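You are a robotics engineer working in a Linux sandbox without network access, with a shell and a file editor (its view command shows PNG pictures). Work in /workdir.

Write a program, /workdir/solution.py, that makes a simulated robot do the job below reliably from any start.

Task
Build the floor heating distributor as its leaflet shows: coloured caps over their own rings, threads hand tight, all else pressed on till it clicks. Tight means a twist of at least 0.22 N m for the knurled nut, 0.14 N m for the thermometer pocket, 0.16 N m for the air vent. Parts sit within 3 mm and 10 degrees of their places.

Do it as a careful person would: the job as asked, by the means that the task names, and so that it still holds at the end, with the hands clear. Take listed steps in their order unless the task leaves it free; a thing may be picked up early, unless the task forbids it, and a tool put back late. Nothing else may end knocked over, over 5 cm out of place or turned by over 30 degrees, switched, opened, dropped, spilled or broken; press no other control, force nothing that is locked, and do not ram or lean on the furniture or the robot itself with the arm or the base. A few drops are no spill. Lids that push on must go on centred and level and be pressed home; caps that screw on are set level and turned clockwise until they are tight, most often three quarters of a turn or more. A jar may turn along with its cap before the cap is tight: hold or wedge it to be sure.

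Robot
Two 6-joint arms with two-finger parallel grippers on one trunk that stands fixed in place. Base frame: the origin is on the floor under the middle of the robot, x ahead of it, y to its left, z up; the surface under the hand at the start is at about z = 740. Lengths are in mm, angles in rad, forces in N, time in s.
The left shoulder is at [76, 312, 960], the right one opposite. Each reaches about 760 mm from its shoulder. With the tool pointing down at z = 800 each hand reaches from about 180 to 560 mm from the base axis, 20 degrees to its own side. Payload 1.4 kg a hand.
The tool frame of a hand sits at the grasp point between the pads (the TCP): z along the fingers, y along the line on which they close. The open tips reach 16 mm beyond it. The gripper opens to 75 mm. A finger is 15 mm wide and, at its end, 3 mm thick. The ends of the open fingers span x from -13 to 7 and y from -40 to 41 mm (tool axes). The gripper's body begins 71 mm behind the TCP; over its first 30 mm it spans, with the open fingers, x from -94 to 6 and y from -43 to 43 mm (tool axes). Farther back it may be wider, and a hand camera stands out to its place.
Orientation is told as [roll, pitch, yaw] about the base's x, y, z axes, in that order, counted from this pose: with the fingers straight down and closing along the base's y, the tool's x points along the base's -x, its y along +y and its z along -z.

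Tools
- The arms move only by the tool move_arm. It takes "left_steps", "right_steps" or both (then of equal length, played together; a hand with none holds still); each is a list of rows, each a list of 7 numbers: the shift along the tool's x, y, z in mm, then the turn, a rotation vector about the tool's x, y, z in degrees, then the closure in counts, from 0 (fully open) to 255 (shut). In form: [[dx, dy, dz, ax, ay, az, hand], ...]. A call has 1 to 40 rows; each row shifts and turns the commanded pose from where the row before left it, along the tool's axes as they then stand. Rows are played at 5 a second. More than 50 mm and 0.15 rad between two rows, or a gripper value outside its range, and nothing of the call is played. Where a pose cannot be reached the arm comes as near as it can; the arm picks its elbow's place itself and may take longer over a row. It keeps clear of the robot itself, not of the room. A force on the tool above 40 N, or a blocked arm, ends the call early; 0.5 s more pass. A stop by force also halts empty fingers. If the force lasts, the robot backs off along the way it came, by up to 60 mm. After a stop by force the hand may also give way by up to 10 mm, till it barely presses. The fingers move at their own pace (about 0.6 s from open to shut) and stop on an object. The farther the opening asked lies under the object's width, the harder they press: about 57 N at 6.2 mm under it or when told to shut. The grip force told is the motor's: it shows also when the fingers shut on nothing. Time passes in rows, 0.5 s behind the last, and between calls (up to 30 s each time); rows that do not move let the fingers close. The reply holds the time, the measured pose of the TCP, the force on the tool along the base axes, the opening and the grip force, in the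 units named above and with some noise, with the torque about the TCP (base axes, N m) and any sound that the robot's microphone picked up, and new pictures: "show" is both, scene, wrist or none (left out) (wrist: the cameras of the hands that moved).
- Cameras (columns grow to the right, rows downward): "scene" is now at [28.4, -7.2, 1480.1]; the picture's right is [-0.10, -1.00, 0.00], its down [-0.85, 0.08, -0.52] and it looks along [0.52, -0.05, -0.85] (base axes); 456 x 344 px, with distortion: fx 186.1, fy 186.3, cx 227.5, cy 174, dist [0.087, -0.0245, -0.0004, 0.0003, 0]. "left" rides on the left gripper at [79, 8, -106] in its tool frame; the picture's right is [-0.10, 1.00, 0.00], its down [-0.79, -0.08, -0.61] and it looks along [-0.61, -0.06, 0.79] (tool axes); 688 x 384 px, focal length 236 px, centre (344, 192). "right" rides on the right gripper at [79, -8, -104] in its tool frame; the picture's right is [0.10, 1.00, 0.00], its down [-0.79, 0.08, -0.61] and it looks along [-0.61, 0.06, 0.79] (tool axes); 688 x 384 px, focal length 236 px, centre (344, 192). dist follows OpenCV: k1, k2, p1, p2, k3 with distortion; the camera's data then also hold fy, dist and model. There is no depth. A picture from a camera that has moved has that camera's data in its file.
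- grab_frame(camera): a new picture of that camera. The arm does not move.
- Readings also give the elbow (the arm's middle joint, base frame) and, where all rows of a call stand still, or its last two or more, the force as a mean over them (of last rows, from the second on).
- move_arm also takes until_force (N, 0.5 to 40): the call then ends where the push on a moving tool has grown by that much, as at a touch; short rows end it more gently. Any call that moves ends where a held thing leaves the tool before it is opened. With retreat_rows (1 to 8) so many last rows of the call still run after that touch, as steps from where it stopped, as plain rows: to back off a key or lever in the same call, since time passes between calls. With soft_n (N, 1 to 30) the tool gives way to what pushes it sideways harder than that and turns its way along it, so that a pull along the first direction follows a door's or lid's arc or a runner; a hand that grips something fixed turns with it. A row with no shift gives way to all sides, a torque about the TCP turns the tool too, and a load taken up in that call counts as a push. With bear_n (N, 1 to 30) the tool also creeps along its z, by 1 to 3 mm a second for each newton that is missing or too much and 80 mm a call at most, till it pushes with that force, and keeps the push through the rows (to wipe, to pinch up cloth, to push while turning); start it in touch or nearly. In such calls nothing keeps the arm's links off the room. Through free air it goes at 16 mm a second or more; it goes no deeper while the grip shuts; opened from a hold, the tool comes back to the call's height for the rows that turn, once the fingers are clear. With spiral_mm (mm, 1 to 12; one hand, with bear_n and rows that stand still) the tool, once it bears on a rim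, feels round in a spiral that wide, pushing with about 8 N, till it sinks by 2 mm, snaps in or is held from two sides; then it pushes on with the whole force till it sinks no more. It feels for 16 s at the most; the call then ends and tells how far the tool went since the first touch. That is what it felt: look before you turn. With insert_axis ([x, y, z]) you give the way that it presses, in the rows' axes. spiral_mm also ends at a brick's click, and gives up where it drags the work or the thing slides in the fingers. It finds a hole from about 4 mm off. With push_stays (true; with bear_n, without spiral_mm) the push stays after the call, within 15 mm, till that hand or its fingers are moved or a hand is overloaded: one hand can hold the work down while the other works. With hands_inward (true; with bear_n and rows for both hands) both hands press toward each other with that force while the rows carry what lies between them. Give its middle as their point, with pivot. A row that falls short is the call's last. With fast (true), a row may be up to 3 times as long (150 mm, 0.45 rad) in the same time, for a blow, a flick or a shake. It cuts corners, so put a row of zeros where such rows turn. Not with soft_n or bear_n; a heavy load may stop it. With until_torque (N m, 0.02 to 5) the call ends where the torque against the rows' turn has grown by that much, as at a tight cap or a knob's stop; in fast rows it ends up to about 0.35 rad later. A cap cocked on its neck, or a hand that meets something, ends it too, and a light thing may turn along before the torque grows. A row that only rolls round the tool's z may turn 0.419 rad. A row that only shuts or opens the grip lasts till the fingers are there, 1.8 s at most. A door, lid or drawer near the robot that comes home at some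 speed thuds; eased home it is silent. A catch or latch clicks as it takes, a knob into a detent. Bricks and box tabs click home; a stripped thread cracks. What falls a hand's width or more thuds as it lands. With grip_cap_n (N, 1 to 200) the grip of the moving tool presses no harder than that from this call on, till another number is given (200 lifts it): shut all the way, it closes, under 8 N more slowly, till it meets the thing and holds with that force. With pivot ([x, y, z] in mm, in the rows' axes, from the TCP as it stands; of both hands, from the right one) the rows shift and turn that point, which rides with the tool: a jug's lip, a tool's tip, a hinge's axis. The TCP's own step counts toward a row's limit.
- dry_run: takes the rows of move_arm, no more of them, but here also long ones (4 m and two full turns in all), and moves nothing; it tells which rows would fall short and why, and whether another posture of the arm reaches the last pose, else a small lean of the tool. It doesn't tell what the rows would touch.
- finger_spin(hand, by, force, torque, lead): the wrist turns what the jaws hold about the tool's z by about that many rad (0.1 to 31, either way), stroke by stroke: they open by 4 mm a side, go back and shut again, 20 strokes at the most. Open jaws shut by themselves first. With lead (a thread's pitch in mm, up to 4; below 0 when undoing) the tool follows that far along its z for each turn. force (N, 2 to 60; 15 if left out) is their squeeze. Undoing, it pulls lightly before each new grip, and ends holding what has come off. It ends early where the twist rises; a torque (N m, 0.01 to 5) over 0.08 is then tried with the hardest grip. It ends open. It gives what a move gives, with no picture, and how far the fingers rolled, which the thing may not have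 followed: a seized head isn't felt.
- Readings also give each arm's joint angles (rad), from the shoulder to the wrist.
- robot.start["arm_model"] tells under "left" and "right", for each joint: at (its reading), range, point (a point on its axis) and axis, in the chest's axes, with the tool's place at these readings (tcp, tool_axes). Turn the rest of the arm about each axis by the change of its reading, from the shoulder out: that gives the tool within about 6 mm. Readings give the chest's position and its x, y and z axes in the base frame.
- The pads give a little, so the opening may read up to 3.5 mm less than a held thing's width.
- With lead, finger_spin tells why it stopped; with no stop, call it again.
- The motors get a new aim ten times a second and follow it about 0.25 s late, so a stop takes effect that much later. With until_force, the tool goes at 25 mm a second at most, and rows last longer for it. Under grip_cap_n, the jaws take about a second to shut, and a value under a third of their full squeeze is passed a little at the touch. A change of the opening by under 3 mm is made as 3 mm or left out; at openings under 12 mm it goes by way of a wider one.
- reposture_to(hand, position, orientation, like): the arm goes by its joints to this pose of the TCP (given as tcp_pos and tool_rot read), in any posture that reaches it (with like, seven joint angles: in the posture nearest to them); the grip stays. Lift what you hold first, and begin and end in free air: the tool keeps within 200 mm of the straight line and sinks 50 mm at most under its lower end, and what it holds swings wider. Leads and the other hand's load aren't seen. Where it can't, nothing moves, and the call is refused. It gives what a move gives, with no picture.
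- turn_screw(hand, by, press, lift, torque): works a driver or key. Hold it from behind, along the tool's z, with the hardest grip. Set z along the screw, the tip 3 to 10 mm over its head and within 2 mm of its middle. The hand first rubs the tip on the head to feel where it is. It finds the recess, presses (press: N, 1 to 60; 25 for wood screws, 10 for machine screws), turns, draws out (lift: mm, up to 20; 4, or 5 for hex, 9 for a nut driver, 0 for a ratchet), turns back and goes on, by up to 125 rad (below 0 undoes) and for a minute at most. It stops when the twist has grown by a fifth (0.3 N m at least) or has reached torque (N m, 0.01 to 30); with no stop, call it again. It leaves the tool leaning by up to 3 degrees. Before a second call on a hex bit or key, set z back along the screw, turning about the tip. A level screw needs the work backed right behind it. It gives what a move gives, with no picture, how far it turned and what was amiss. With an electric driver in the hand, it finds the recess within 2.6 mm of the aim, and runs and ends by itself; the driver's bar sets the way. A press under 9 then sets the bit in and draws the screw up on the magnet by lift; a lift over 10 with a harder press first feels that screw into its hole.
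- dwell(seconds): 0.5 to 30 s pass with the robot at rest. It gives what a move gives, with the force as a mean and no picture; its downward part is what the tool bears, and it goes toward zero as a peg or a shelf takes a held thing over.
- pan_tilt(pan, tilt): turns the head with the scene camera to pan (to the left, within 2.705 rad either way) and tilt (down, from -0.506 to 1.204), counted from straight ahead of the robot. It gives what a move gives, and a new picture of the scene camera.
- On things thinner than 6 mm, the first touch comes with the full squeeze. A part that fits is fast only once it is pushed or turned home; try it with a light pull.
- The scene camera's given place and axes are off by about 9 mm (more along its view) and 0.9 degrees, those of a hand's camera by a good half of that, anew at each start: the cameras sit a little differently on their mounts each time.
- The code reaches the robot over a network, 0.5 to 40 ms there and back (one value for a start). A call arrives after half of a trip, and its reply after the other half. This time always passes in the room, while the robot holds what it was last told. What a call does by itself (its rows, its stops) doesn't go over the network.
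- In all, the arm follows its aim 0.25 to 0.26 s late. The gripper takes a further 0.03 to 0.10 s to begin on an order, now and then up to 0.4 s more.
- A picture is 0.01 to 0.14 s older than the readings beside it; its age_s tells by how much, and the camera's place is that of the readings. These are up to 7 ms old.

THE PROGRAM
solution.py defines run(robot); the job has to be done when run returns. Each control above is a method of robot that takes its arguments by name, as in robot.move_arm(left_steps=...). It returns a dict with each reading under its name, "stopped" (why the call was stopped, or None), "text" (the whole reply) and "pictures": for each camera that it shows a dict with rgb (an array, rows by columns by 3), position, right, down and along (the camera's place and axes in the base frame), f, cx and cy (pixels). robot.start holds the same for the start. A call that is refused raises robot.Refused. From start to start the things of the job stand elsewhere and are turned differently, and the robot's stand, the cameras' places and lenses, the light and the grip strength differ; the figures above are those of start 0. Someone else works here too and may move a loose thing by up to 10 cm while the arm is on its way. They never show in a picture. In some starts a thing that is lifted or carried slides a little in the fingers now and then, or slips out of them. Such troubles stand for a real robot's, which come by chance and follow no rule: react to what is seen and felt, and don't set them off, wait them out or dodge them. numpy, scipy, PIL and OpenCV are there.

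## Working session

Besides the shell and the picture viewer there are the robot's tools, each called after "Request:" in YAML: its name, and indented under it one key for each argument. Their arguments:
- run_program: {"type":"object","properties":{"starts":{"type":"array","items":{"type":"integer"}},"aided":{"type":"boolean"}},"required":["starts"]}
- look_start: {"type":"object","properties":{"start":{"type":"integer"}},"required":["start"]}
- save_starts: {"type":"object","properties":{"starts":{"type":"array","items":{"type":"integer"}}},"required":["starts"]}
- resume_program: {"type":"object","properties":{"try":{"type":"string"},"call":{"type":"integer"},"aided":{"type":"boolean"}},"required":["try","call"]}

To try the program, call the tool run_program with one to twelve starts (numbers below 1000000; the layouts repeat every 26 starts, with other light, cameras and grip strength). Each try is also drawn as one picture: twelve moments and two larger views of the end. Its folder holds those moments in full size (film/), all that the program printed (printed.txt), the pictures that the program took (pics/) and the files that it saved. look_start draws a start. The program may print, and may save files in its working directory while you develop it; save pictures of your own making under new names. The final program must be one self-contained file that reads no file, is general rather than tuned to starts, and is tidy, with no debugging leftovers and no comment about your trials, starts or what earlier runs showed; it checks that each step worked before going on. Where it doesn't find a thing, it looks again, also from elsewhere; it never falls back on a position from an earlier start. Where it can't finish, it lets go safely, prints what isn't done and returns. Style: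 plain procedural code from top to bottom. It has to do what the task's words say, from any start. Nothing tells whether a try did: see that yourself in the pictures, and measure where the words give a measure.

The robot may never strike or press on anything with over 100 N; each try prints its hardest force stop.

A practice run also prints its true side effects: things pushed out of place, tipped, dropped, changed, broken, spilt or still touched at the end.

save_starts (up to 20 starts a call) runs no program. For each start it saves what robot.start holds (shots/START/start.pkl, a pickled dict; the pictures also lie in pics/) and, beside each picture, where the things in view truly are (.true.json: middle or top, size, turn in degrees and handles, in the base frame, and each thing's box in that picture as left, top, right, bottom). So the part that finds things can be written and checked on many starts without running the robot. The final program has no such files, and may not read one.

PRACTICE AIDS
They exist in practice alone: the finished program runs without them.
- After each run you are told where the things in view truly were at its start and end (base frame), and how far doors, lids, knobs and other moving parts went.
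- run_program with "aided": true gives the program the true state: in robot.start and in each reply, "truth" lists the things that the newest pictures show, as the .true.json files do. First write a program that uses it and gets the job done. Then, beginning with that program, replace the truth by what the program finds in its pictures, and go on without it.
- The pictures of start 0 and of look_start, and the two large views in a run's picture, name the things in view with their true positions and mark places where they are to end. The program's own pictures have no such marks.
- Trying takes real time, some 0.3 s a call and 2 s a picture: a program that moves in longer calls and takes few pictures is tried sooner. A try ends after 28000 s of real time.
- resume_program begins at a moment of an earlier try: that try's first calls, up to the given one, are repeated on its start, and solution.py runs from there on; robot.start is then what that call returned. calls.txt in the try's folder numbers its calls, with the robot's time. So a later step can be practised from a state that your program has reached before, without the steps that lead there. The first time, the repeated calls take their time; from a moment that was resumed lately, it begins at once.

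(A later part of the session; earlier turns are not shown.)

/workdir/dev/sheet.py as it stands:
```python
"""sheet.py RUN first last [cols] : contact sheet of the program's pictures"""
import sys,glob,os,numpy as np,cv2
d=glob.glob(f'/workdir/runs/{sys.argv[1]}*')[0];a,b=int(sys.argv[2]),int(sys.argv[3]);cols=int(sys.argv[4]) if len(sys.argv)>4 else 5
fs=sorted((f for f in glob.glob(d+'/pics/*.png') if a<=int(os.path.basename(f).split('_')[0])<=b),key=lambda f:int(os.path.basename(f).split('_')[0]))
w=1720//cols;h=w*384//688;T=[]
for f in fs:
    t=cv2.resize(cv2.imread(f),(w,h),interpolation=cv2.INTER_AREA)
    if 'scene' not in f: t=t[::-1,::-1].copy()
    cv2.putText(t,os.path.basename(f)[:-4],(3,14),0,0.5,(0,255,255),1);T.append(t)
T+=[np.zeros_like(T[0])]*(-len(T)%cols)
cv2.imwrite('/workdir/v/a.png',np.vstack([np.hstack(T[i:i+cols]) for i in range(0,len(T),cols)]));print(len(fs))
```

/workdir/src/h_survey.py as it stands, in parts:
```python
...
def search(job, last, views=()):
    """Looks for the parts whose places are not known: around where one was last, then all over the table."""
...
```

```bash
cd /workdir; cat src/d_see.py; cat dev/lib.py dev/calls.py
```

```text
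# ------------------------------------------------------------------- fitting solids to picture edges

BLOOM = 0.25  # by how many pixels a thing's rim may seem grown or shrunk


def lab_of(rgb):
    return cv2.cvtColor(rgb.astype(np.float32) / 255, cv2.COLOR_RGB2Lab)


def slopes_of(rgb):
    smooth = cv2.GaussianBlur(lab_of(rgb), (0, 0), 0.7) * np.float32([1, 1.5, 1.5])
    return cv2.Scharr(smooth, -1, 1, 0) / 32, cv2.Scharr(smooth, -1, 0, 1) / 32


def new_view(picture):
    return Record(rgb=picture['rgb'], focal=np.array([picture['f'], picture.get('fy', picture['f'])]),
                  centre=np.array([picture['cx'], picture['cy']]) - 0.5, dist=picture.get('dist'),
                  slopes=slopes_of(picture['rgb']), masked=np.zeros(picture['rgb'].shape[:2], bool))


def project(view, points):
    """Pixels of points given in the camera's axes."""
    flat = points[..., :2] / np.maximum(points[..., 2:], 1.0)
    if view.dist is not None:
        r2 = np.minimum((flat ** 2).sum(-1, keepdims=True), 4)
        flat = flat * (1 + view.dist[0] * r2 + view.dist[1] * r2 * r2)
    return flat * view.focal + view.centre


def in_sight(view, points):
    """Which points, given in the camera's axes, lie in the free part of the picture."""
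    uv = project(view, points)
    ok = (points[:, 2] > 25) & (uv > 2).all(1) & (uv < np.array(view.masked.shape[::-1]) - 3).all(1)
    ok[ok] = ~view.masked[tuple(uv[ok, ::-1].round().astype(int).T)]
    return ok


def sample(image, uv):
    uv = np.atleast_3d(uv.T).T.astype(np.float32) if uv.ndim == 2 else uv.astype(np.float32)
    return cv2.remap(image, uv[..., 0], uv[..., 1], cv2.INTER_CUBIC, borderMode=cv2.BORDER_CONSTANT)


def cover(view, pieces, T, grow=0):
    """The pixels that the pieces cover; T leads from their axes to the camera's."""
    mask = np.zeros(view.masked.shape, np.uint8)
    for _, low, high in pieces:
        corners = carry(T, np.vstack([low, high]))
        if corners[:, 2].max() > 25:
            uv = np.clip(project(view, corners), -3000, 3000)
            cv2.fillConvexPoly(mask, cv2.convexHull((uv * 8).round().astype(np.int32)), 1, shift=3)
    if grow:
        mask = cv2.dilate(mask, cv2.getStructuringElement(cv2.MORPH_ELLIPSE, (2 * grow + 1,) * 2))
    return mask > 0


def outline(view, T, shape, others, spacing):
    """Samples of the shape's visible edges; others are (shape, pose in the camera's axes) that may hide them."""
    eye = inverse(T)[:3, 3]
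    facing = (shape.faces * (eye - shape.ends.mean(1))[:, None]).sum(2) > 0
    rim = facing[:, 0] != facing[:, 1]
    edge = np.flatnonzero((rim | (facing.all(1) & shape.sharp)) & ((shape.stuff != 'bore') | facing[:, 0]))
    ends = carry(T, shape.ends[edge])
    full = length(ends[:, 1] - ends[:, 0]) * view.focal[0] / np.maximum(ends[:, :, 2].mean(1), 60)
    seen = length(np.diff(project(view, ends), axis=1)[:, 0])
    run = np.r_[0, np.cumsum(np.where(ends[:, :, 2].min(1) > 30, np.minimum(seen, 3 * full), full))] / spacing
    at = np.arange(0.5, run[-1])
    k = np.searchsorted(run, at) - 1
    edge = edge[k]
    along = shape.ends[edge, 1] - shape.ends[edge, 0]
    points = shape.ends[edge, 0] + along * ((at - run[k]) / (run[k + 1] - run[k]))[:, None]
    ok = ~hidden(shape, points, eye)
    whole = max(ok.sum(), 1)
    ok &= in_sight(view, carry(T, points))
    for other, pose in others:
        back = inverse(pose)
        ok[ok] = ~hidden(other, carry(back @ T, points[ok]), back[:3, 3], -0.3)
    edge, along, points = edge[ok], along[ok], points[ok]
    uv = project(view, carry(T, points))
    normal = unit((project(view, carry(T, points + 0.2 * unit(along))) - uv)[:, ::-1] * (1, -1))
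    outward = project(view, carry(T, points + 0.2 * shape.faces[edge].sum(1))) - uv
    normal *= np.where((normal * outward).sum(1) < 0, -1, 1)[:, None]
    return Record(points=points, uv=uv, normal=normal, stuff=shape.stuff[edge], rim=rim[edge], shown=ok.sum() / whole)


def edge_strength(along, across):
    return np.clip(along - 1.5 * across - 0.4, 0, None) / (along + 3)


def edge_maps(view):
    """How much the picture's edges stand out, for eight directions."""
    gx, gy = view.slopes
    maps = []
    for a in np.arange(8) * np.pi / 8:
        cos, sin = np.float32(np.cos(a)), np.float32(np.sin(a))
        strength = cv2.GaussianBlur(edge_strength(length(gx * cos + gy * sin), length(gy * cos - gx * sin)), (0, 0), 1.2)
        maps.append((strength - cv2.blur(strength, (15, 15))) * ~view.masked)
    return np.array(maps)


def directions(normal):
    return (np.arctan2(normal[:, 1], normal[:, 0]) / (np.pi / 8)).round().astype(int) % 8


def crossings(view, uv, normal, reach):
    """The picture's edges that are met along each normal: their offsets and strengths."""
    steps = np.arange(-reach, reach + 0.1, 0.5)
    gx, gy = (sample(slope, uv[:, None] + steps[None, :, None] * normal[:, None]) for slope in view.slopes)
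    nx, ny = normal[:, 0, None, None], normal[:, 1, None, None]
    along, across = length(gx * nx + gy * ny), length(gy * nx - gx * ny)
    before, here, after = along[:, :-2], along[:, 1:-1], along[:, 2:]
    peak = (here > before) & (here >= after)
    offset = steps[1:-1] + peak * 0.25 * (before - after) / np.minimum(before - 2 * here + after, -1e-6)
    return offset, peak * edge_strength(here, across[:, 1:-1])


def settle(sights, spread, blurs):
    """Draws outlines onto the pictures' edges.

    Each sight is (view, A, B, edges): A @ nudge(x) @ B leads from the shape's axes to the camera's, and
    edges(view, T) gives its outline.  Tells x, the share of the outlines that met an edge, and x's precision."""
    x, prior = np.zeros(7), np.diag(np.r_[spread, BLOOM] ** -2.0)
    for blur in blurs:
        terms = []
        for view, A, B, edges in sights:
            o = edges(view, A @ nudge(x) @ B)
            if len(o.uv) >= 6:
                slope = [((project(view, carry(A @ nudge(x[:6] + d) @ B, o.points)) - o.uv) * o.normal).sum(1) / d.sum()
                         for d in np.diag([0.1] * 3 + [0.001] * 3)]
                terms.append((np.array([*slope, o.rim]).T, *crossings(view, o.uv, o.normal, 3 * blur + 1)))
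        if not terms:
            return x[:6], 0.0, np.zeros((6, 6))
        slope, offset, strength = (np.vstack(column) for column in zip(*terms))
        x[6], step = 0, np.zeros(7)
        for _ in range(6):
            miss = offset - (slope @ step)[:, None]
            weight = strength * np.exp(-0.5 * (miss / blur) ** 2)
            total = weight.sum(1) + 1e-9
            trust = total / (total + 0.1) / max(blur, 1)
            precision = slope.T @ (slope * trust[:, None])
            pull = slope.T @ (trust * (weight * miss).sum(1) / total) - prior @ (x + step)
            step += np.linalg.solve(precision + prior, pull)
        x = x + step
    return x[:6], weight.max(1).mean(), precision[:6, :6]


# ------------------------------------------------------------------------------------- calibration

def finger_edges(view, T):
    """The outline of the open fingers: the near edge of each back and the far edge of each pad."""
    z, near, far, thick = FINGER.T
    wires = [(np.c_[near, OPEN / 2 + thick, z], 1), (np.c_[far, np.full(6, OPEN / 2), z][:5], -1)]
    points, normal = [], []
    for wire, outward in wires:
        for side in (1, -1):
            for a, b in zip(wire * (1, side, 1), wire[1:] * (1, side, 1)):
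                (ua, va), (ub, vb) = project(view, carry(T, [a, b]))
                points += list(np.linspace(a, b, 9)[:-1] + (b - a) / 16)
                normal += [unit([vb - va, ua - ub]) * outward * side] * 8
    return Record(points=np.array(points), uv=project(view, carry(T, points)), normal=np.array(normal), rim=np.zeros(len(points)))


def fit_mount(arm, pictures):
    """Finds where the camera sits from how it sees the open fingers, the one dark thing in all pictures."""
    light = np.percentile([p['rgb'].max(2) for p in pictures], 80, axis=0).astype(np.uint8)
    view = new_view(dict(pictures[0], rgb=np.dstack([light] * 3)))
    light = cv2.GaussianBlur(np.log(light + np.float32(20)), (0, 0), 1.5)
    to_camera = inverse(arm.mount)
    o = finger_edges(view, to_camera)
    shifts = np.stack(np.meshgrid(*[np.arange(-22, 23, 2.0)] * 3), -1).reshape(-1, 3)
    uv = project(view, carry(to_camera, o.points) + shifts[:, None])
    contrast = sample(light, uv + 3 * o.normal) - sample(light, uv - 3 * o.normal)
    to_camera = shifted(to_camera, shifts[contrast.mean(1).argmax()])
    x, fit, _ = settle([(view, np.eye(4), to_camera, finger_edges)], [5] * 3 + [0.003] * 3, (3, 2, 1.2, 0.8, 0.8))
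    if fit > 0.4:
        arm.mount = inverse(nudge(x) @ to_camera)
    return fit > 0.4


def find_stand(picture, wrong):
    """The robot's base frame in the distributor's frame, from the green board in the scene picture.

    Whatever the camera's colour cast, some shade parts the board from the table.  wrong: a result that is ruled out."""
    view = new_view(picture)
    axes = np.array([picture['right'], picture['down'], picture['along']]).T
    cell = 5.0
    x, y = np.meshgrid(np.arange(200, 1150, cell), np.arange(-900, 900, cell), indexing='ij')
    ground = np.stack([x, y, np.full(x.shape, 749.0)], -1)
    lab = sample(lab_of(view.rgb), project(view, (ground - picture['position']) @ axes))
    green = cv2.GaussianBlur(-lab[..., 1] - 0.15 * lab[..., 2], (0, 0), 1)
    i, j = np.meshgrid(np.arange(-70, 71), np.arange(-120, 121), indexing='ij')
    best, allowed = (-np.inf,), wrong is None or length(carry(wrong, ground)) > 80
    for yaw in np.arange(-15, 16) * DEG:
        u, v = cell * (i * np.cos(yaw) + j * np.sin(yaw)), cell * (j * np.cos(yaw) - i * np.sin(yaw))
        outside = np.maximum.reduce([BOARD[0] - u, u - BOARD[1], BOARD[2] - v, v - BOARD[3]])
        pattern = -np.tanh(outside / 8) * np.exp(-(outside / 40) ** 2) * ((u < 100) | (abs(v) > 300))
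        pattern[pattern > 0] *= -pattern[pattern < 0].sum() / pattern[pattern > 0].sum()
        for shade in range(-9, 16, 3):
            score = cv2.filter2D(np.tanh((green - shade) / 3), -1, pattern.astype(np.float32), borderType=cv2.BORDER_REPLICATE)
            at = np.unravel_index((score * allowed).argmax(), score.shape)
            best = max(best, (score[at], tuple(ground[at]), yaw))
    return inverse(frame(best[1], best[2] * EZ))


def search_fixture(view, camera, reach=36):
    """The likeliest poses of the camera near a rough one, by sliding the fixture's outline over the picture."""
    maps = [np.pad(strength, reach + 50) for strength in edge_maps(view)]
    o = outline(view, inverse(camera), FIXTURE, (), 6)
    bins = directions(o.normal)
    size, found = 2 * reach + 1, []
    for roll in np.arange(-6, 6.1, 1.5) * DEG:
        for ahead in (-24, -12, 0, 12, 24):
            tried = camera @ nudge([0, 0, ahead, 0, 0, roll])
            uv = np.clip(project(view, carry(inverse(tried), o.points)).round().astype(int) + 50,
                         0, np.array(view.masked.shape[::-1]) + 99)
            score = sum((maps[k][v:v + size, u:u + size] for k, (u, v) in zip(bins, uv)), np.zeros((size, size), np.float32))
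            v, u = np.unravel_index(score.argmax(), score.shape)
            found.append((score.max(), tried @ nudge([0, 0, 0, (v - reach) / 290, (reach - u) / 290, 0])))
    return [pose for _, pose in sorted(found, key=lambda item: -item[0])[:4]]


def locate_camera(job, arm, view):
    """Corrects the arm's errors by the fixture's edges in this view; tells whether they were seen."""
    camera = true_pose(arm, view.q) @ camera_mount(arm)
    others = [(part.kind.shape, inverse(camera) @ part.pose) for part in job.parts if part.pose is not None]
    others += [(arm.part.kind.shape, inverse(camera_mount(arm)) @ arm.hold)] if arm.part else []
    edges = partial(outline, shape=FIXTURE, others=others, spacing=3)
    if len(edges(view, inverse(camera)).uv) < 60:
        return False
    start, fit = camera, 0
    if arm.agreed >= 3:
        x, fit, precision = settle([(view, np.eye(4), inverse(camera), edges)], [2] * 3 + [0.007] * 3, (2.5, 1.5, 1, 0.8))
    if fit < 0.28 and arm.part is None:
        fits = [(*settle([(view, np.eye(4), inverse(start), edges)], [15] * 3 + [0.05] * 3, (5, 3, 2, 1.2, 0.8, 0.8)), start)
                for start in search_fixture(view, camera)]
        x, fit, precision, start = max(fits, key=lambda item: item[1])
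    view.fit = fit  #DBG
    seen = start @ inverse(nudge(x)) if fit else camera
    near = length(change(camera, seen)[:3]) < 7
    if fit < (0.22 if near and arm.agreed >= 3 else 0.3):
        return False
    arm.agreed += near
    doubt = np.linalg.inv(precision / 4 + np.diag([30.0 ** -2] * 3 + [0.1 ** -2] * 3))
    arm.sightings.append((view.q, seen, doubt))
    fit_arm(arm)
    return True


def hand_view(arm, picture, q, width):
    view = new_view(picture)
    view.q, view.masked = q, cover(view, gripper(width), inverse(arm.mount), 3)
    return view


def shoot(job, arm):
    reply = job.robot.grab_frame(camera=arm.name)
    listen(job, reply)
    return reply['pictures'][arm.name], arm.q, arm.width


def place_view(job, arm, view):
    """Gives the view its camera's true pose and its shade of grey."""
    view.camera, view.slopes = true_pose(arm, view.q) @ camera_mount(arm), None
    view.grey = job.grey = grey_of(view, job.grey)
    return view


def look(job, arm):
    view = hand_view(arm, *shoot(job, arm))
    locate_camera(job, arm, view)  #FIN
    located = locate_camera(job, arm, view)  #DBG
    dbg(job, 'look', arm=arm.name, located=located, fit=getattr(view, 'fit', 0), tool=tool_pose(arm), mount=camera_mount(arm), width=arm.width)  #DBG
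    return place_view(job, arm, view)
import re,glob,pickle,sys,os,time,json
for _f in sorted(glob.glob('/workdir/src/[a-y]_*.py')): exec(compile(re.sub('.*#FIN','',open(_f).read()),_f,'exec'))
exec(open('/workdir/dev/rec.py').read());exec(open('/workdir/dev/tail.py').read())
np.set_printoptions(precision=2,suppress=True,linewidth=200)
def sheet(ims,cols,out='/workdir/v/a.png'):
    w=max(i.shape[1] for i in ims);h=max(i.shape[0] for i in ims)
    W=np.zeros((h*((len(ims)+cols-1)//cols),w*cols,3),np.uint8)
    for k,im in enumerate(ims): W[(k//cols)*h:(k//cols)*h+im.shape[0],(k%cols)*w:(k%cols)*w+im.shape[1]]=im
    cv2.imwrite(out,W[:,:,::-1])
def draw(view,items=(),sc=1,txt='',at=None,half=None,rot=True):
    rgb=view if isinstance(view,np.ndarray) else view.rgb;o=np.zeros(2)
    if at is not None:
        half=np.broadcast_to(half,2);o=np.round(at)-half;rgb=cv2.getRectSubPix(rgb,tuple(int(x) for x in 2*half+1),tuple(map(float,np.round(at))))
    im=cv2.resize(rgb,None,fx=sc,fy=sc,interpolation=cv2.INTER_CUBIC)
    for uv,col in items:
        for u in uv: cv2.circle(im,tuple(((u-o+.5)*sc-.5).round().astype(int)),0 if sc<5 else 1,col,-1)
    if rot: im=im[::-1,::-1].copy()
    if txt: cv2.putText(im,txt,(3,13),0,.45,(0,0,0),3);cv2.putText(im,txt,(3,13),0,.45,(255,255,0),1)
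    return im
def load(run): return pickle.load(open(f'/workdir/runs/{run}/log.pkl','rb'))
def truth_all(s):
    seen={}
    for c in ['scene','left','right']:
        for t in json.load(open(f'/workdir/shots/{s%26}/pics/000_{c}.true.json'))['things']: seen[(t['name'],tuple(t['centre']))]=t
    return list(seen.values())
STAND={0:(690,-65),1:(640,-15),2:(590,35),3:(690,-115),4:(640,85),5:(690,-15),6:(640,35),7:(640,-65),8:(690,-65),9:(640,-65),10:(690,-115),11:(590,35),12:(640,35),13:(640,-65),14:(640,-15),15:(640,85),16:(590,-65),17:(690,-65),18:(590,85),19:(640,-115),20:(590,-65),21:(640,35),22:(690,-65),23:(590,-65),24:(640,35),25:(640,-15)}
NAMES=['insert']*4+['nut']*4+list(COLOURS)+['pocket','vent','dial','tip','handle']
def parts(): return [Record(kind=KINDS[n],pose=None,arm=None,mark=0,seat=None,known=False,failed=[],cleared=0) for n in NAMES]
def looks(run):
    """call number -> Record(view as the program had it, notes that followed, truth)"""
    from PIL import Image
    L=read_log(run);files=[f for f in sorted(glob.glob(f'/workdir/runs/{run}/pics/*.png'),key=lambda f:int(os.path.basename(f).split('_')[0])) if not os.path.basename(f).startswith('000')]
    n=-1;k=0;out={};last=None
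    for x in L:
        if x[0]=='note':
            if last is not None and x[2]['call']==last.n: last.notes.append((x[1],x[2]))
            continue
        n+=1
        if x[0]=='pan_tilt': k+=1
        if x[0]=='grab_frame' and k<len(files):
            last=out[n]=Record(n=n,file=files[k],pic=x[2]['pictures'][x[1]['camera']],notes=[],truth=x[2].get('truth',[]),cam=x[1]['camera'],run=run);k+=1
    return out
def view_of(l):
    from PIL import Image
    note=next(v for t,v in l.notes if t=='look');v=new_view(dict(l.pic,rgb=np.array(Image.open(l.file).convert('RGB'))))
    v.masked=cover(v,gripper(note['width']),inverse(note['mount']),3);v.camera=note['tool']@note['mount'];v.tool=note['tool'];v.mount=note['mount'];v.width=note['width']
    v.grey=grey_of(v,np.float32([5,5,5]));return v
def true_of(l,name):
    off=np.r_[STAND[int(l.run.split('start')[1])%26],749]
    return [(np.array(t['centre'])-off,t.get('tilt'),t.get('yaw'),t) for t in l.truth if short(t['name'])==name]
def show(l,v,kind,poses,sc=5,half=45,txt=''):
    at=project(v,carry(inverse(v.camera),middle(kind,poses[0])))
    return draw(v,[(outline(Record(**{**vars(v),'masked':v.masked*False}),inverse(v.camera)@P,kind.shape,(),2.5).uv,c) for P,c in zip(poses,((255,0,0),(0,255,255),(255,255,0)))],sc,f'{l.run[4:]} #{l.n} '+txt,at,half)
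from lib import *
def replay(run):
    """yields (n,name,kw,reply,notes) and the arms as of the 'found' note"""
    L=read_log(run);arms=next(x[2]['arms'] for x in L if x[0]=='note' and x[1]=='found');return L,[Record(**a) for a in arms]
if __name__=='__main__':
    run=sys.argv[1];a,b=map(int,sys.argv[2:4]);L,arms=replay(run);n=-1;job=Record(arms=arms,clicked=False)
    for x in L:
        if x[0]=='note': continue
        n+=1
        if a<=n<=b and x[0]=='move_arm':
            take_readings(job,x[2]);arm=arms['right_steps' in x[1]];rows=x[1][arm.name+'_steps']
            print(n,arm.name[0],len(rows),'rows',np.sum(rows,0)[:6].round(1),'tool',brief(tool_pose(arm)),'F',arm.force,'T',arm.torque,'w',arm.width,'q',arm.q,x[2]['stopped'] or '',[l for l in x[2]['text'].splitlines() if ':' not in l[:22] or l.startswith(('note','heard'))][:2])
```

```bash
cd /workdir; python3 dev/sheet.py 027_start1016 284 380 4
```

```text
13
```

View /workdir/v/a.png

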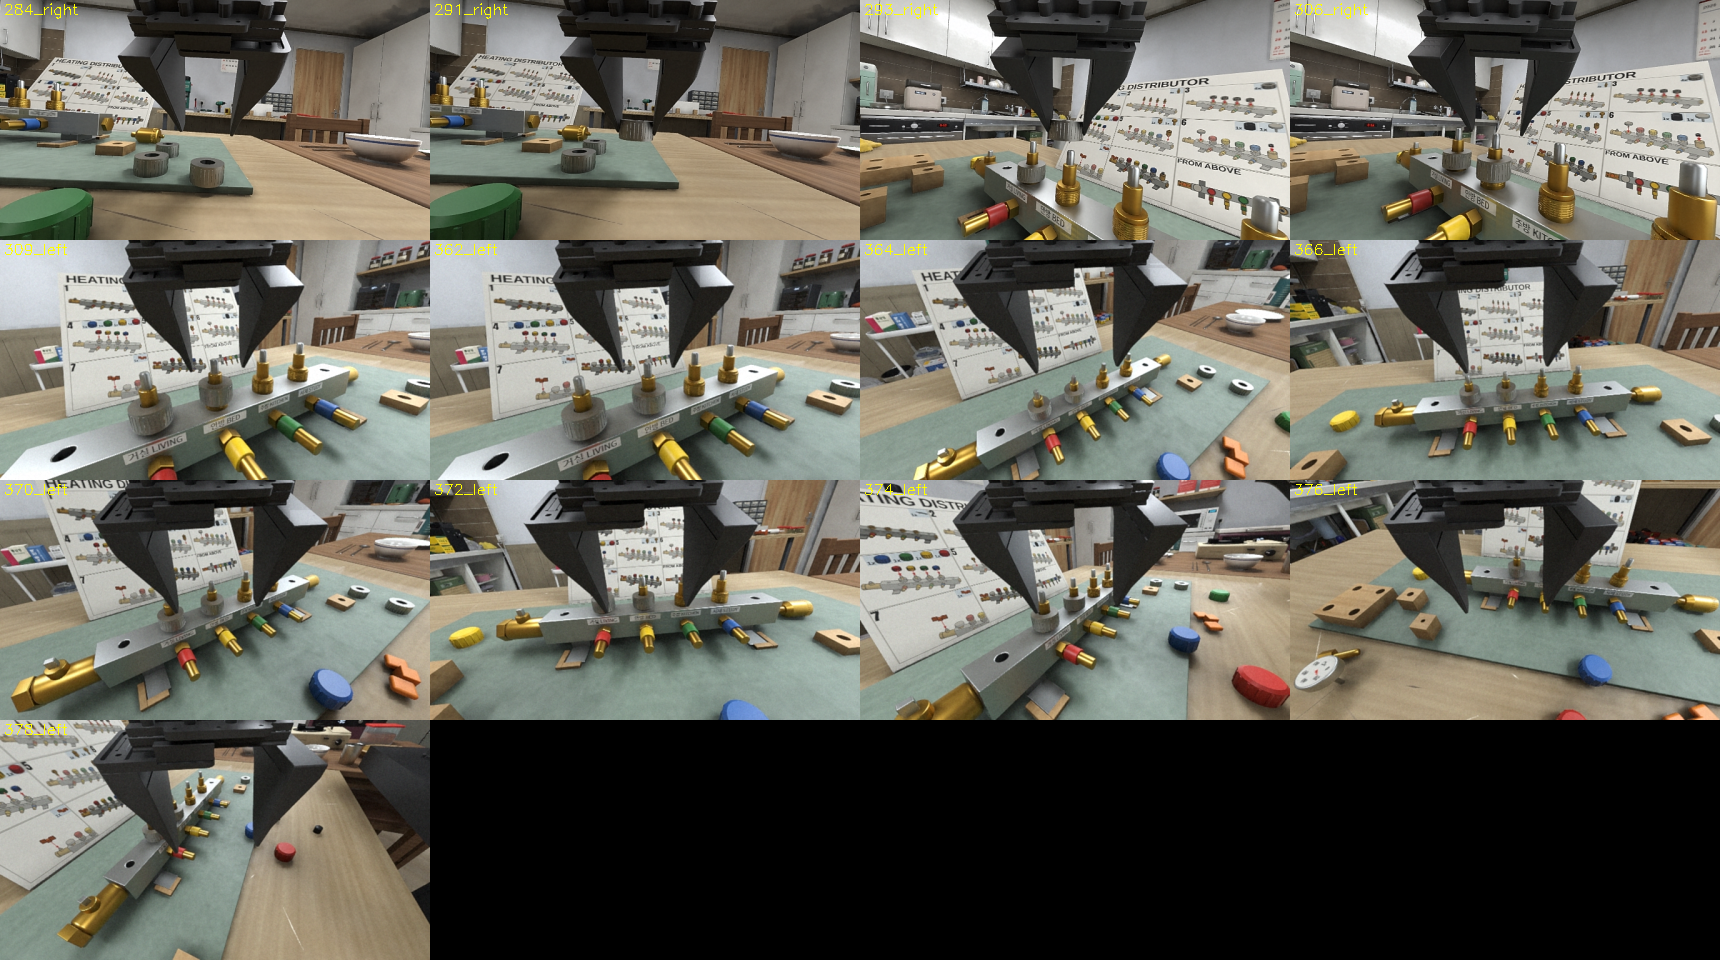

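```bash
cd /workdir; python3 dev/sheet.py 027_start1017 956 1036 5; sed -n 895,915p runs/027_start1017/calls.txt | tr '\n' ';'
```

```text
33
895 1759.6 s grab_frame;896 1766.1 s move_arm;897 1772.5 s move_arm;898 1772.5 s grab_frame;899 1777.2 s move_arm;900 1777.2 s grab_frame;901 1778.6 s move_arm;902 1780.2 s move_arm;903 1784.1 s move_arm;904 1784.1 s grab_frame;905 1786.4 s move_arm;906 1786.4 s grab_frame;907 1789.4 s move_arm;908 1789.4 s grab_frame;909 1803.0 s move_arm;910 1808.1 s move_arm;911 1808.1 s grab_frame;912 1810.4 s move_arm;913 1810.4 s grab_frame;914 1819.7 s move_arm;915 1819.8 s grab_frame;
```

View /workdir/v/a.png

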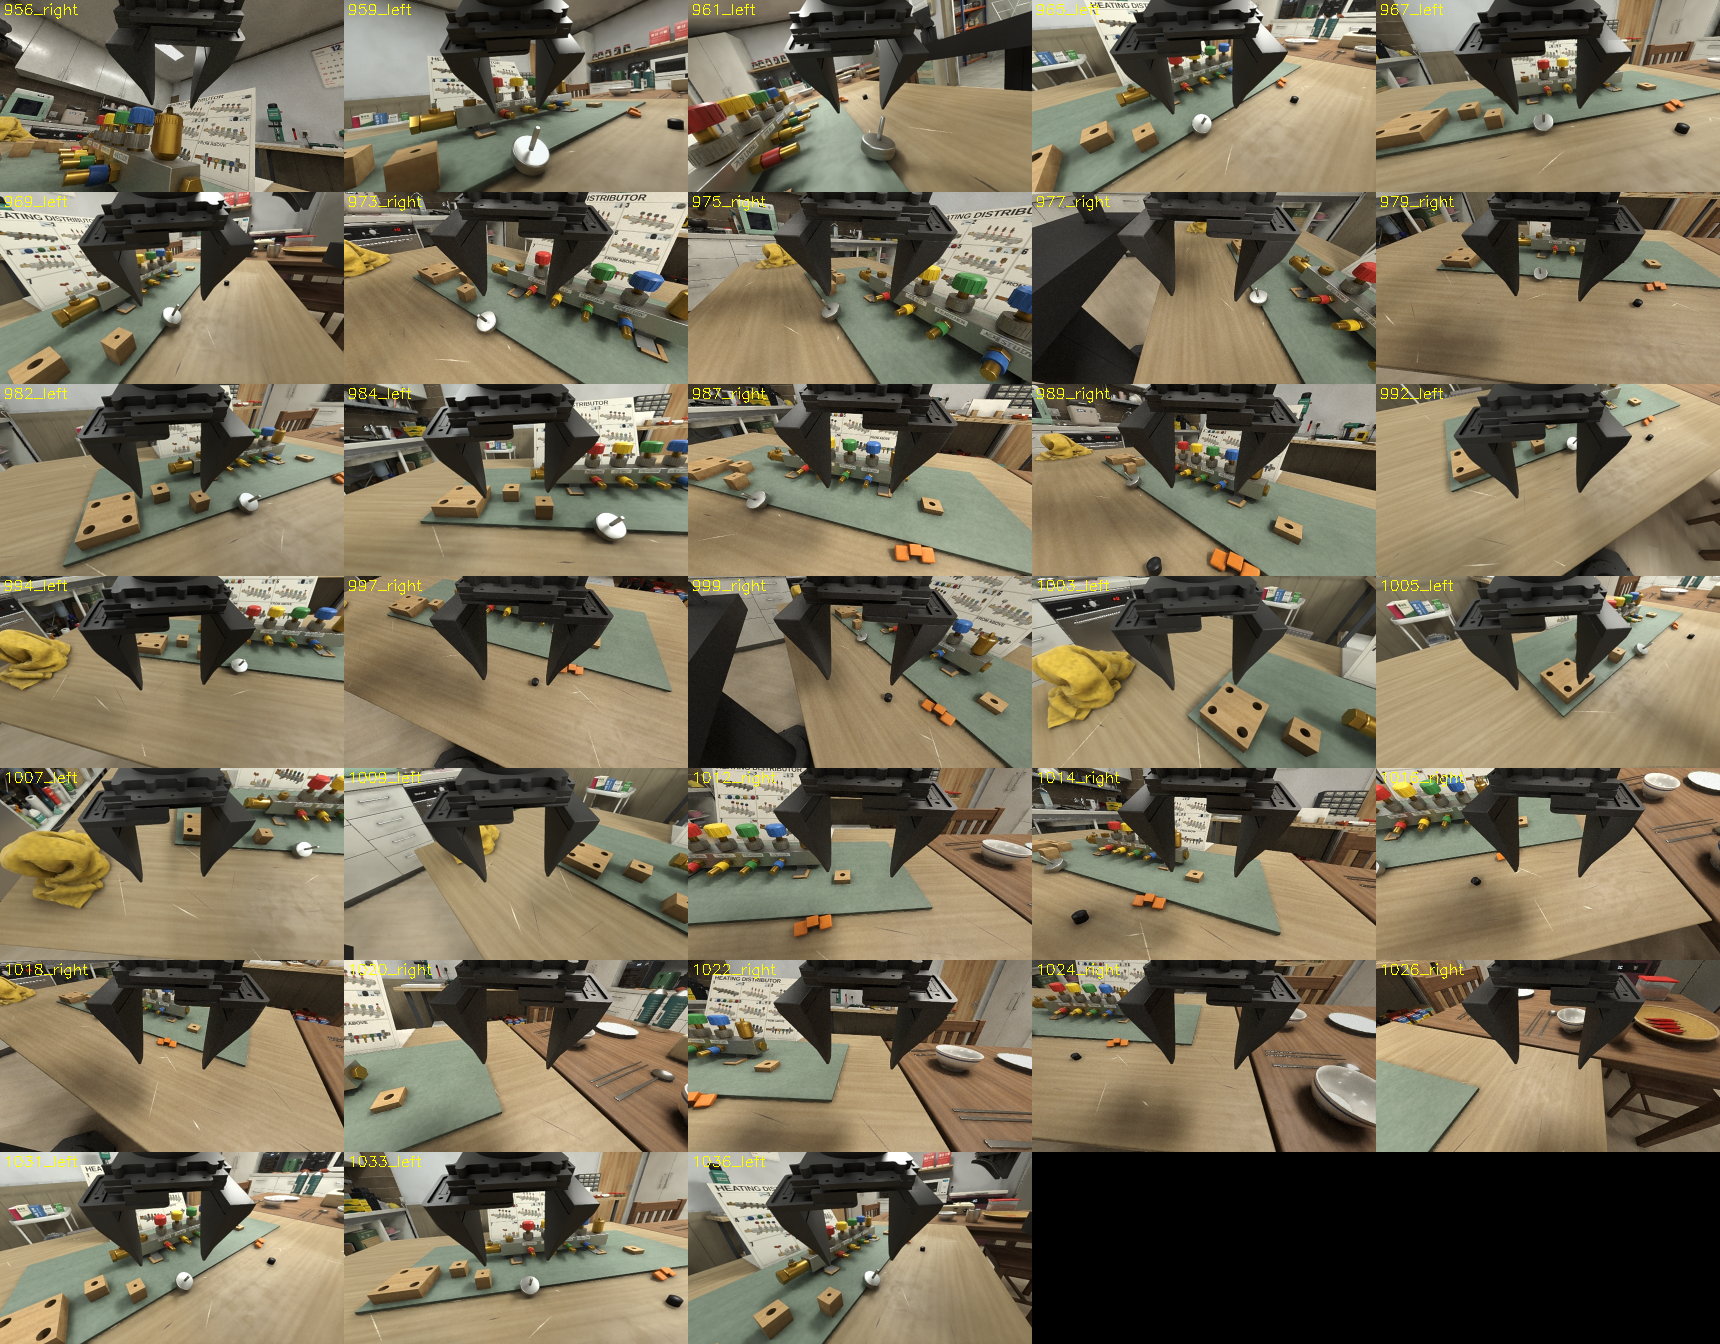

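Request:
save_starts:
  starts: [1014,1016,1017]

```text
shots/1014: start.pkl, pics/000_scene.true.json, pics/000_right.true.json, pics/000_left.true.json
shots/1016: start.pkl, pics/000_scene.true.json, pics/000_right.true.json, pics/000_left.true.json
shots/1017: start.pkl, pics/000_scene.true.json, pics/000_right.true.json, pics/000_left.true.json
```

```bash
cd /workdir; python3 - <<'EOF'
import re,glob,collections,numpy as np
D=collections.defaultdict(list)
for f in glob.glob('runs/02[0-5]_*/out.txt'):
    for l in open(f):
        m=re.search(r'check_seat kind=(\w+) mark=([-\d.]+) off=\[([^\]]*)\]',l)
        if m: D[m[1]].append((float(m[2]),float(m[3].split()[2]),f[5:-8],l.split()[1]))
for k,v in D.items():
    a=np.array([x[:2] for x in v]);print(k,len(a),'pct',np.percentile(a[:,0],[0,1,5,25,50]).round(2),'<.32:',(a[:,0]<.32).sum(),'<.42:',(a[:,0]<.42).sum())
a=np.array([x[:2] for x in D['nut']])
for lo,hi in ((-9,2.2),(2.2,9)):
    k=(a[:,1]>lo)&(a[:,1]<hi);print(lo,hi,k.sum(),np.percentile(a[k,0],[0,1,5,25,50]).round(2),np.percentile(a[k,1],[0,1,5,50,95,99,100]).round(2))
print(sorted(D['nut'])[:25])
EOF
cat src/f_plan.py | sed -n 30,290p
```

```text
insert 138 pct [0.27 0.39 0.65 0.72 0.74] <.32: 2 <.42: 2
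nut 429 pct [0.08 0.25 0.34 0.43 0.49] <.32: 17 <.42: 94
red 34 pct [0.58 0.69 0.92 0.94 0.98] <.32: 0 <.42: 0
yellow 34 pct [0.84 0.86 0.89 0.92 0.95] <.32: 0 <.42: 0
green 34 pct [0.77 0.8  0.86 0.89 0.91] <.32: 0 <.42: 0
blue 34 pct [0.87 0.88 0.9  0.92 0.96] <.32: 0 <.42: 0
pocket 102 pct [0.46 0.53 0.63 0.86 1.02] <.32: 0 <.42: 0
vent 102 pct [0.5  0.53 0.61 0.77 0.82] <.32: 0 <.42: 0
dial 40 pct [0.09 0.09 0.29 0.4  0.48] <.32: 5 <.42: 13
tip 34 pct [0.57 0.57 0.57 0.77 0.86] <.32: 0 <.42: 0
handle 36 pct [0.16 0.17 0.55 0.79 0.84] <.32: 2 <.42: 2
-9 2.2 142 [0.26 0.32 0.34 0.4  0.47] [-1.13 -0.92 -0.57 -0.2   0.16  1.26  1.98]
2.2 9 287 [0.08 0.23 0.32 0.44 0.5 ] [3.1  3.92 4.04 4.28 4.51 4.59 4.61]
[(0.08, 3.1, '021_start39', '#449'), (0.21, 4.33, '020_start32', '#233'), (0.22, 4.1, '025_start72', '#292'), (0.23, 4.19, '021_start42', '#272'), (0.24, 4.34, '020_start28', '#186'), (0.26, -0.07, '021_start40', '#360'), (0.26, 4.11, '021_start46', '#212'), (0.26, 4.54, '021_start37', '#173'), (0.28, 4.4, '025_start77', '#300'), (0.28, 4.46, '025_start48', '#237'), (0.29, 4.3, '020_start34', '#224'), (0.29, 4.45, '025_start72', '#635'), (0.3, 4.34, '025_start72', '#187'), (0.31, -0.29, '021_start39', '#263'), (0.31, 4.01, '021_start46', '#297'), (0.31, 4.22, '025_start77', '#173'), (0.31, 4.34, '025_start49', '#193'), (0.33, -0.56, '025_start77', '#479'), (0.33, -0.15, '020_start32', '#291'), (0.34, -0.18, '025_start64', '#294'), (0.34, -0.05, '021_start46', '#273'), (0.34, -0.02, '020_start51', '#260'), (0.34, -0.0, '025_start77', '#251'), (0.34, 0.09, '025_start65', '#680'), (0.34, 4.16, '025_start77', '#399')]
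    """How high things stand on the table: grown by a little, and by a good margin."""
    pieces = FIXTURE.pieces + block('leaflet', 160, 300, -900, 900, 0, 400) + block('cloth', -420, 160, 630, 900, 0, 115)
    for part in job.parts:
        if part.pose is not None and not any(part is other for other in but):
            pieces = pieces + moved(part.kind.shape.pieces, part.pose)
    heights = np.full(MAP_SIZE, TABLE, np.float32)
    for corners in sorted((np.vstack(piece[1:]) for piece in pieces), key=lambda corners: corners[:, 2].max()):
        cells = ((corners[:, 1::-1] - MAP_CORNER[::-1]) / CELL * 8).round().astype(np.int32)
        cv2.fillConvexPoly(heights, cv2.convexHull(cells), float(corners[:, 2].max()), shift=3)
    return np.stack([cv2.dilate(heights, cv2.getStructuringElement(cv2.MORPH_ELLIPSE, (size, size))) for size in (3, 9)])


def headroom(heights, tools, width, opening, points=HAND):
    """For each pose of the tool, how far the hand stays above each of the two height maps."""
    jaw = tools[:, :3, 1:2]
    axes = np.concatenate([tools[:, :3, :3], jaw * np.reshape(width, (-1, 1, 1)), jaw * np.reshape(opening, (-1, 1, 1))], 2)
    places = (axes.reshape(-1, 5).astype(np.float32) @ points.T).reshape(len(tools), 3, len(points))
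    places += tools[:, :3, 3:].astype(np.float32)
    i, j = (np.clip((places[:, k] - np.float32(MAP_CORNER[k] - CELL / 2)) / CELL, 0, MAP_SIZE[k] - 1).astype(np.int32)
            for k in (0, 1))
    cells = i * MAP_SIZE[1] + j
    return [(places[:, 2] - layer.take(cells)).min(1) for layer in heights]


def leeway(arm, tools):
    """For each pose of the tool, how far the arm stays from its joints' ends and, at 200 mm a rad, from the trunk."""
    tools = inverse(foot(arm)) @ tools
    q, bend = joints_for(arm.side, tools)
    read = q - arm.errors[:6]
    left = np.minimum(np.minimum(q, read) - JOINT_LOW, JOINT_HIGH - np.maximum(q, read)).min(1) - 0.04
    left = np.minimum(left, (bend - max(arm.errors[2], 0) - 0.32) / 2)
    skin = np.array([(*WRIST, 1), (79, 8 * arm.side, -106, 1), (-44, 0, -100, 1), (0, 0, 0, 1)])
    heading, pitch = -arm.side * q[:, 0], q[:, 1:4].sum(1)
    x, y, z = (tools[:, :3] @ skin.T).transpose(1, 2, 0)
    last = (np.sin(pitch) * np.cos(heading), np.sin(pitch) * np.sin(heading), np.cos(pitch))
    x, y, z = (np.vstack([c, c[0] - 74 * along]) for c, along in zip((x, y, z), last))
    box = np.hypot(np.maximum(x - 187, 0), np.maximum(z - 866, 0))
    post = np.hypot(np.maximum(np.hypot(x - 60, y - 300 * arm.side) - 83, 0), np.maximum(z - 958, 0))
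    apart = np.minimum(box, post) - np.array([[20], [16], [62], [30], [45]]) - 12
    return np.minimum(left, apart.min(0) / 200)


def awkwardness(arm, heights, tools, width, opening, lift):
    """A cost for coming down to each pose of the tool from so much higher; infinite where that can't be done."""
    width, opening = np.broadcast_to(width, len(tools)), np.broadcast_to(opening, len(tools))
    left = leeway(arm, tools)
    ok = np.flatnonzero(left > 0)
    left[ok] = np.minimum(left[ok], leeway(arm, frame(lift * EZ) @ tools[ok]))
    ok, cost = np.flatnonzero(left > 0), np.full(len(tools), np.inf)
    for batch in np.split(ok, np.arange(1500, len(ok), 1500)):
        near, wide = headroom(heights, tools[batch], width[batch], opening[batch])
        cost[batch] = np.where(near > 1.5, 0.12 * np.maximum(5 - near, 0) + 0.35 * (wide < 1), np.inf)
    return cost + 1.5 * np.maximum(0.2 - left, 0) + 1.2 * abs(tools[:, 2, 1]) + 0.15 * (1 + tools[:, 2, 2])


# ------------------------------------------------------------------------ how parts can be held

# Where the jaws may take a part: a point, the axis of the part along which they close, width, opening and a cost.
ROUND_GRIPS = {
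    'insert': [(38, EY, 13.2, 32, 0), (12, EY, 14.6, 34, 0.2), (30, EZ, 60, 73, 0.5)],
    'nut': [(11.5, EY, 34, 47, 0), (7, EY, 34, 47, 0.05)],
    **{colour: [(12.5, EY, 36, 49, 0), (9, EY, 36, 49, 0.05)] for colour in COLOURS},
    'pocket': [(35, EY, 24, 38, 0), (38.5, EY, 24, 38, 0.1), (15, EY, 11.2, 36, 0.3), (21, EZ, 42, 55, 0.3)],
    'dial': [(37.5, EY, 41.4, 54, 0), (18, EY, 5.4, 52, 0.3)],
    'vent': [(37, EY, 31.6, 45, 0), (33, EZ, 66, 75, 0.6)],
    'tip': [(10.5, EY, 16.6, 30, 0), (8, EY, 16.6, 30, 0.02), (5.5, EY, 16.6, 30, 0.1)]}
GRIPS = {name: [(height * EZ, *rest) for height, *rest in grips] for name, grips in ROUND_GRIPS.items()}
GRIPS['handle'] = [(14 * EZ, EY, 59.4, 73, 0), (9 * EZ, EX, 17.6, 31, 0.1), ((0, 22, 13.9), EZ, 20.2, 36, 0.3),
                   ((0, 26, 13.9), EZ, 20.2, 36, 0.4)]
PADS = (((-1, 0, 9), 0), ((-1, 0, 12), 0.15))  # points of the pads in the tool's axes, with a cost
# In tight places: shifts of the hand along the tool's x and z, and by how much less the jaws open.
SQUEEZES = [(x, z, less) for x in (-4.5, 0, 3) for z in (0, -2.5) for less in (0, 5)]
PITCHES = sorted({*range(0, 360, 6), *range(51, 360, 90)})
# The tilts in which a part may be set down, with a cost for those in which it may roll or topple.
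PLACINGS = {'insert': {0: 0.1, 81: 0.4}, 'pocket': {75: 0.05, 90: 0, 180: 0.1}, 'dial': {60: 0.2, 90: 0.4, 180: 0},
            'vent': {90: 0.2}, 'handle': {0: 0, 90: 0}, **{name: {0: 0, 90: 0.7, 180: 0} for name in ('nut', 'tip', *COLOURS)}}
TIPPING = 0.02  # the cost of each degree by which a part tips into its rest


def inside(shape, points, margin):
    return any(((points @ planes[:, :3].T - planes[:, 3]).max(1) < margin).any() for planes in shape.planes)


def holds_of(kind):
    """All ways to hold the kind of part: the tool's pose in the part's axes, width, opening and cost."""
    if kind.holds is None:
        rows, inner = [], HAND[HAND[:, 3] ** 2 == 0.25]
        for n, ((point, jaw, width, opening, cost), (pad, extra)) in enumerate(product(GRIPS[kind.name], PADS)):
            for sign, pitch in product((1, -1) if jaw[2] else (1,), [0] if jaw[2] and kind.name != 'handle' else PITCHES):
                tool = frame(point, sign * np.cross(EY, jaw) * np.pi / 2) @ leaning((0, 0, 0), 0, pitch * DEG) @ frame(-np.array(pad))
                if not inside(kind.shape, carry(tool, inner[:, :3] + inner[:, 3:4] * (width + 5) * EY), 1.2):
                    rows.append((tool, width, opening, cost + extra, n))
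        kind.holds = Record(**dict(zip(('tool', 'width', 'opening', 'cost', 'grip'), map(np.array, zip(*rows)))))
    return kind.holds


def spins_of(kind, step):
    """The turns about its own axis that leave a part as it is."""
    return np.array([frame(turn=a * DEG * EZ) for a in range(0, 360, 180 if kind.name == 'handle' else step)])


def pairings(poses, spins, tools, slant):
    """Those poses of a part, spins and holds that bring the fingers down on it with the jaws about level."""
    spun = poses[:, None] @ spins
    down, jaw = (spun[:, :, 2, :3] @ tools[:, :3, k].T for k in (2, 1))
    i, j, k = np.nonzero((down < -0.42) & (abs(jaw) < slant))
    return i, k, spun[i, j] @ tools[k]


def seatings(arm, heights, seat, tools, width, opening):
    """The ways to bring a part that is held in one of these ways to its seat: hold, tool's pose and cost."""
    _, k, poses = pairings(raised(seat.pose, seat.loose * (seat.twist > 0))[None], spins_of(seat.kind, 5), tools, 0.2)
    k, poses = k[poses[:, 2, 0] < 0], poses[poses[:, 2, 0] < 0]
    lift = seat.clear + 5 - seat.pose[2, 3] - seat.loose
    cost = awkwardness(arm, heights, poses, np.take(width, k), np.take(opening, k), lift)
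    cost += 5 * np.maximum(0.08 - leeway(arm, frame(lift * EZ) @ poses), 0)  # an outstretched arm aims badly
    away = unit(seat.pose[:2, 3] - shoulder_of(arm)[:2])
    return k, poses, cost + 0.6 * abs(poses[:, :2, 1] @ away) + 0.8 * seat.clicks * (1 + poses[:, 2, 2])


def free_spots(kind, heights):
    """Places on the board and the table where the part has room to lie."""
    flat = ((heights[0] <= 0) & (heights[1] == cv2.erode(heights[0], np.ones((5, 5))))).astype(np.uint8)
    x, y = (np.indices(MAP_SIZE).T * CELL + MAP_CORNER).T
    space = cv2.distanceTransform(flat, cv2.DIST_L2, 3) * CELL * ((x > BENCH[0] + 65) & (x < -60) & (abs(y) < 520))
    spots = []
    while space.max() > 0.8 * kind.reach and len(spots) < 70:
        at = np.unravel_index(np.minimum(space, 90).argmax(), MAP_SIZE)
        spots.append((x[at], y[at], heights[0][at], space[at]))
        cv2.circle(space, at[::-1], int(52 / CELL), 0, -1)
    return np.array(spots).reshape(-1, 4)


def rests_of(kind):
    """The poses in which the part may be set down on a floor at the origin, and their costs."""
    rests = [(resting(kind, (100, 0), yaw * DEG, tilt * DEG), cost) for tilt, cost in PLACINGS[kind.name].items()
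             for yaw in range(0, 360 if tilt % 180 else 180 if kind.name == 'handle' else 1, 15)]
    return np.array([shifted(pose, -100 * EX) for pose, _ in rests]), np.array([cost for _, cost in rests])


def slants_of(kind):
    """By how many degrees the part may be off its rest when it is let go."""
    return (0, -6, 6, -12, 12) if kind.height <= 24 else (0,)


def new_plan(job, part, seat, but=()):
    """What it costs to get the part to its seat, from each way in which each arm can hold it."""
    plan = Record(part=part, seat=seat, heights=height_map(job, (part, *but)), spots=None)
    holds = holds_of(part.kind)
    plan.held = np.full((2, len(holds.cost)), np.inf)
    for arm, costs in zip(job.arms, plan.held):
        k, _, cost = seatings(arm, plan.heights, seat, holds.tool, holds.width, holds.opening)
        np.minimum.at(costs, k, cost)
    return plan


def add_detours(job, plan):
    """Extends the plan by setting the part down and taking it anew, as often as that helps."""
    kind, holds = plan.part.kind, holds_of(plan.part.kind)
    plan.spots, (plan.rests, extra) = free_spots(kind, plan.heights), rests_of(kind)
    i, k, tools = pairings(plan.rests, spins_of(kind, 15), holds.tool, 0.2)
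    clear = headroom(np.zeros((1, *MAP_SIZE), np.float32), tools, holds.width[k], holds.opening[k], HAND[::3])[0] > -5
    i, k, tools, links = i[clear], k[clear], tools[clear], [np.zeros((3, 0))]
    for n, spot in enumerate(plan.spots):
        for a, arm in enumerate(job.arms):
            if length(spot[:2] - shoulder_of(arm)[:2]) < 620:
                cost = awkwardness(arm, plan.heights, frame(spot[:3]) @ tools, holds.width[k], holds.opening[k], 40)
                links.append(np.array([n * len(extra) + i, a * len(holds.cost) + k, cost])[:, cost < np.inf])
    rest, hold, cost = np.hstack(links)
    rest, hold = rest.astype(int), hold.astype(int)
    setting = (1 + extra + 0.008 * np.maximum(70 - plan.spots[:, 3:], 0)).ravel()
    slant = 16.2 * np.array([unlike(holds.tool, tool) for tool in holds.tool])
    tipping = np.where((holds.grip[:, None] == holds.grip) & (slant < max(slants_of(kind)) + 1), TIPPING * slant, np.inf)
    for _ in range(6):
        lying, placing = np.full(len(setting), np.inf), np.full(plan.held.size, np.inf)
        np.minimum.at(lying, rest, setting[rest] + cost + (holds.cost + plan.held).ravel()[hold])
        np.minimum.at(placing, hold, cost + lying[rest])
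        plan.held = np.minimum(plan.held, (placing.reshape(2, 1, -1) + tipping).min(2))
    plan.lying = lying.reshape(-1, len(extra))


def unlike(poses, pose):
    """How differently the poses are turned than this one, in units of about 16 degrees."""
    return length((poses - pose)[:, :3, :3].reshape(-1, 9)) / 0.4


def choose_grasp(job, plan, near=None):
    """The best way to take the part from where it lies; one close to the grasp named as near is preferred."""
    holds, best = holds_of(plan.part.kind), Record(cost=np.inf, awkward=np.inf)
    _, k, tools = pairings(plan.part.pose[None], spins_of(plan.part.kind, 5), holds.tool, 0.55)
    for (x, z, less), (arm, held) in product([(0, 0, 0), *SQUEEZES], zip(job.arms, plan.held)):
        makeshift = bool(x or z or less)
        if makeshift and (plan.spots is None or best.awkward < 0.9 and not best.makeshift):
            break
        ok = held[k] < np.inf
        j, poses = k[ok], tools[ok] @ frame((x, 0, z))
        awkward = awkwardness(arm, plan.heights, poses, holds.width[j], holds.opening[j] - less, 40)
        cost = awkward + holds.cost[j] + held[j] + 0.5 * makeshift + 0.03 * (abs(x) + less - 2 * z)
        cost += 0.15 * abs(poses[:, :2, 1] @ unit(plan.part.pose[:2, 3] - shoulder_of(arm)[:2]))
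        for failed in plan.part.failed:
            cost += 0.7 * np.exp(-unlike(poses, failed))
        if near:
            cost += 0.3 * np.minimum(unlike(poses, near.tool) + (arm is not near.arm), 1)
        if len(cost) and cost.min() < best.cost:
            n = cost.argmin()
            best = Record(cost=cost[n], awkward=awkward[n], makeshift=makeshift, arm=arm, tool=poses[n],
                          width=holds.width[j[n]], opening=holds.opening[j[n]] - less)
    return best


def choose_seating(arm, plan):
    """The cost and the part's pose at the seat, for the part as the arm now holds it."""
    _, tools, cost = seatings(arm, plan.heights, plan.seat, inverse(arm.hold)[None], [arm.span], [arm.opening])
    return (cost.min(), tools[cost.argmin()] @ arm.hold) if len(cost) else (np.inf, None)


def choose_place(arm, plan):
    """Where to set down the part as the arm now holds it: the cost, the tool's pose and the pose in which it then rests."""
    kind, best, here = plan.part.kind, (np.inf, None, None), tool_pose(arm)
    for slant in slants_of(kind):
        hold = turned(arm.hold, PADS[0][0], slant * DEG * EY)
        i, _, tools = pairings(plan.rests, spins_of(kind, 5), inverse(hold)[None], 0.5)
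        rests = tools @ hold
        tools[:, 2, 3] -= ((tools @ arm.hold)[:, 2] @ np.c_[kind.corners, np.ones(len(kind.corners))].T).min(1)
        for spot, lying in zip(plan.spots, np.minimum(plan.lying, 50)):
            cost = lying[i] + TIPPING * abs(slant) + length(spot[:2] - here[:2, 3]) / 3000
            ok = np.flatnonzero(cost < best[0])
            cost = cost[ok] + awkwardness(arm, plan.heights, frame(spot[:3]) @ tools[ok], arm.span, arm.opening, 40)
            if len(ok) and cost.min() < best[0]:
                n = ok[cost.argmin()]
                best = cost.min(), shifted(tools[n], spot[:3]), shifted(rests[n], spot[:3])
    return best
```

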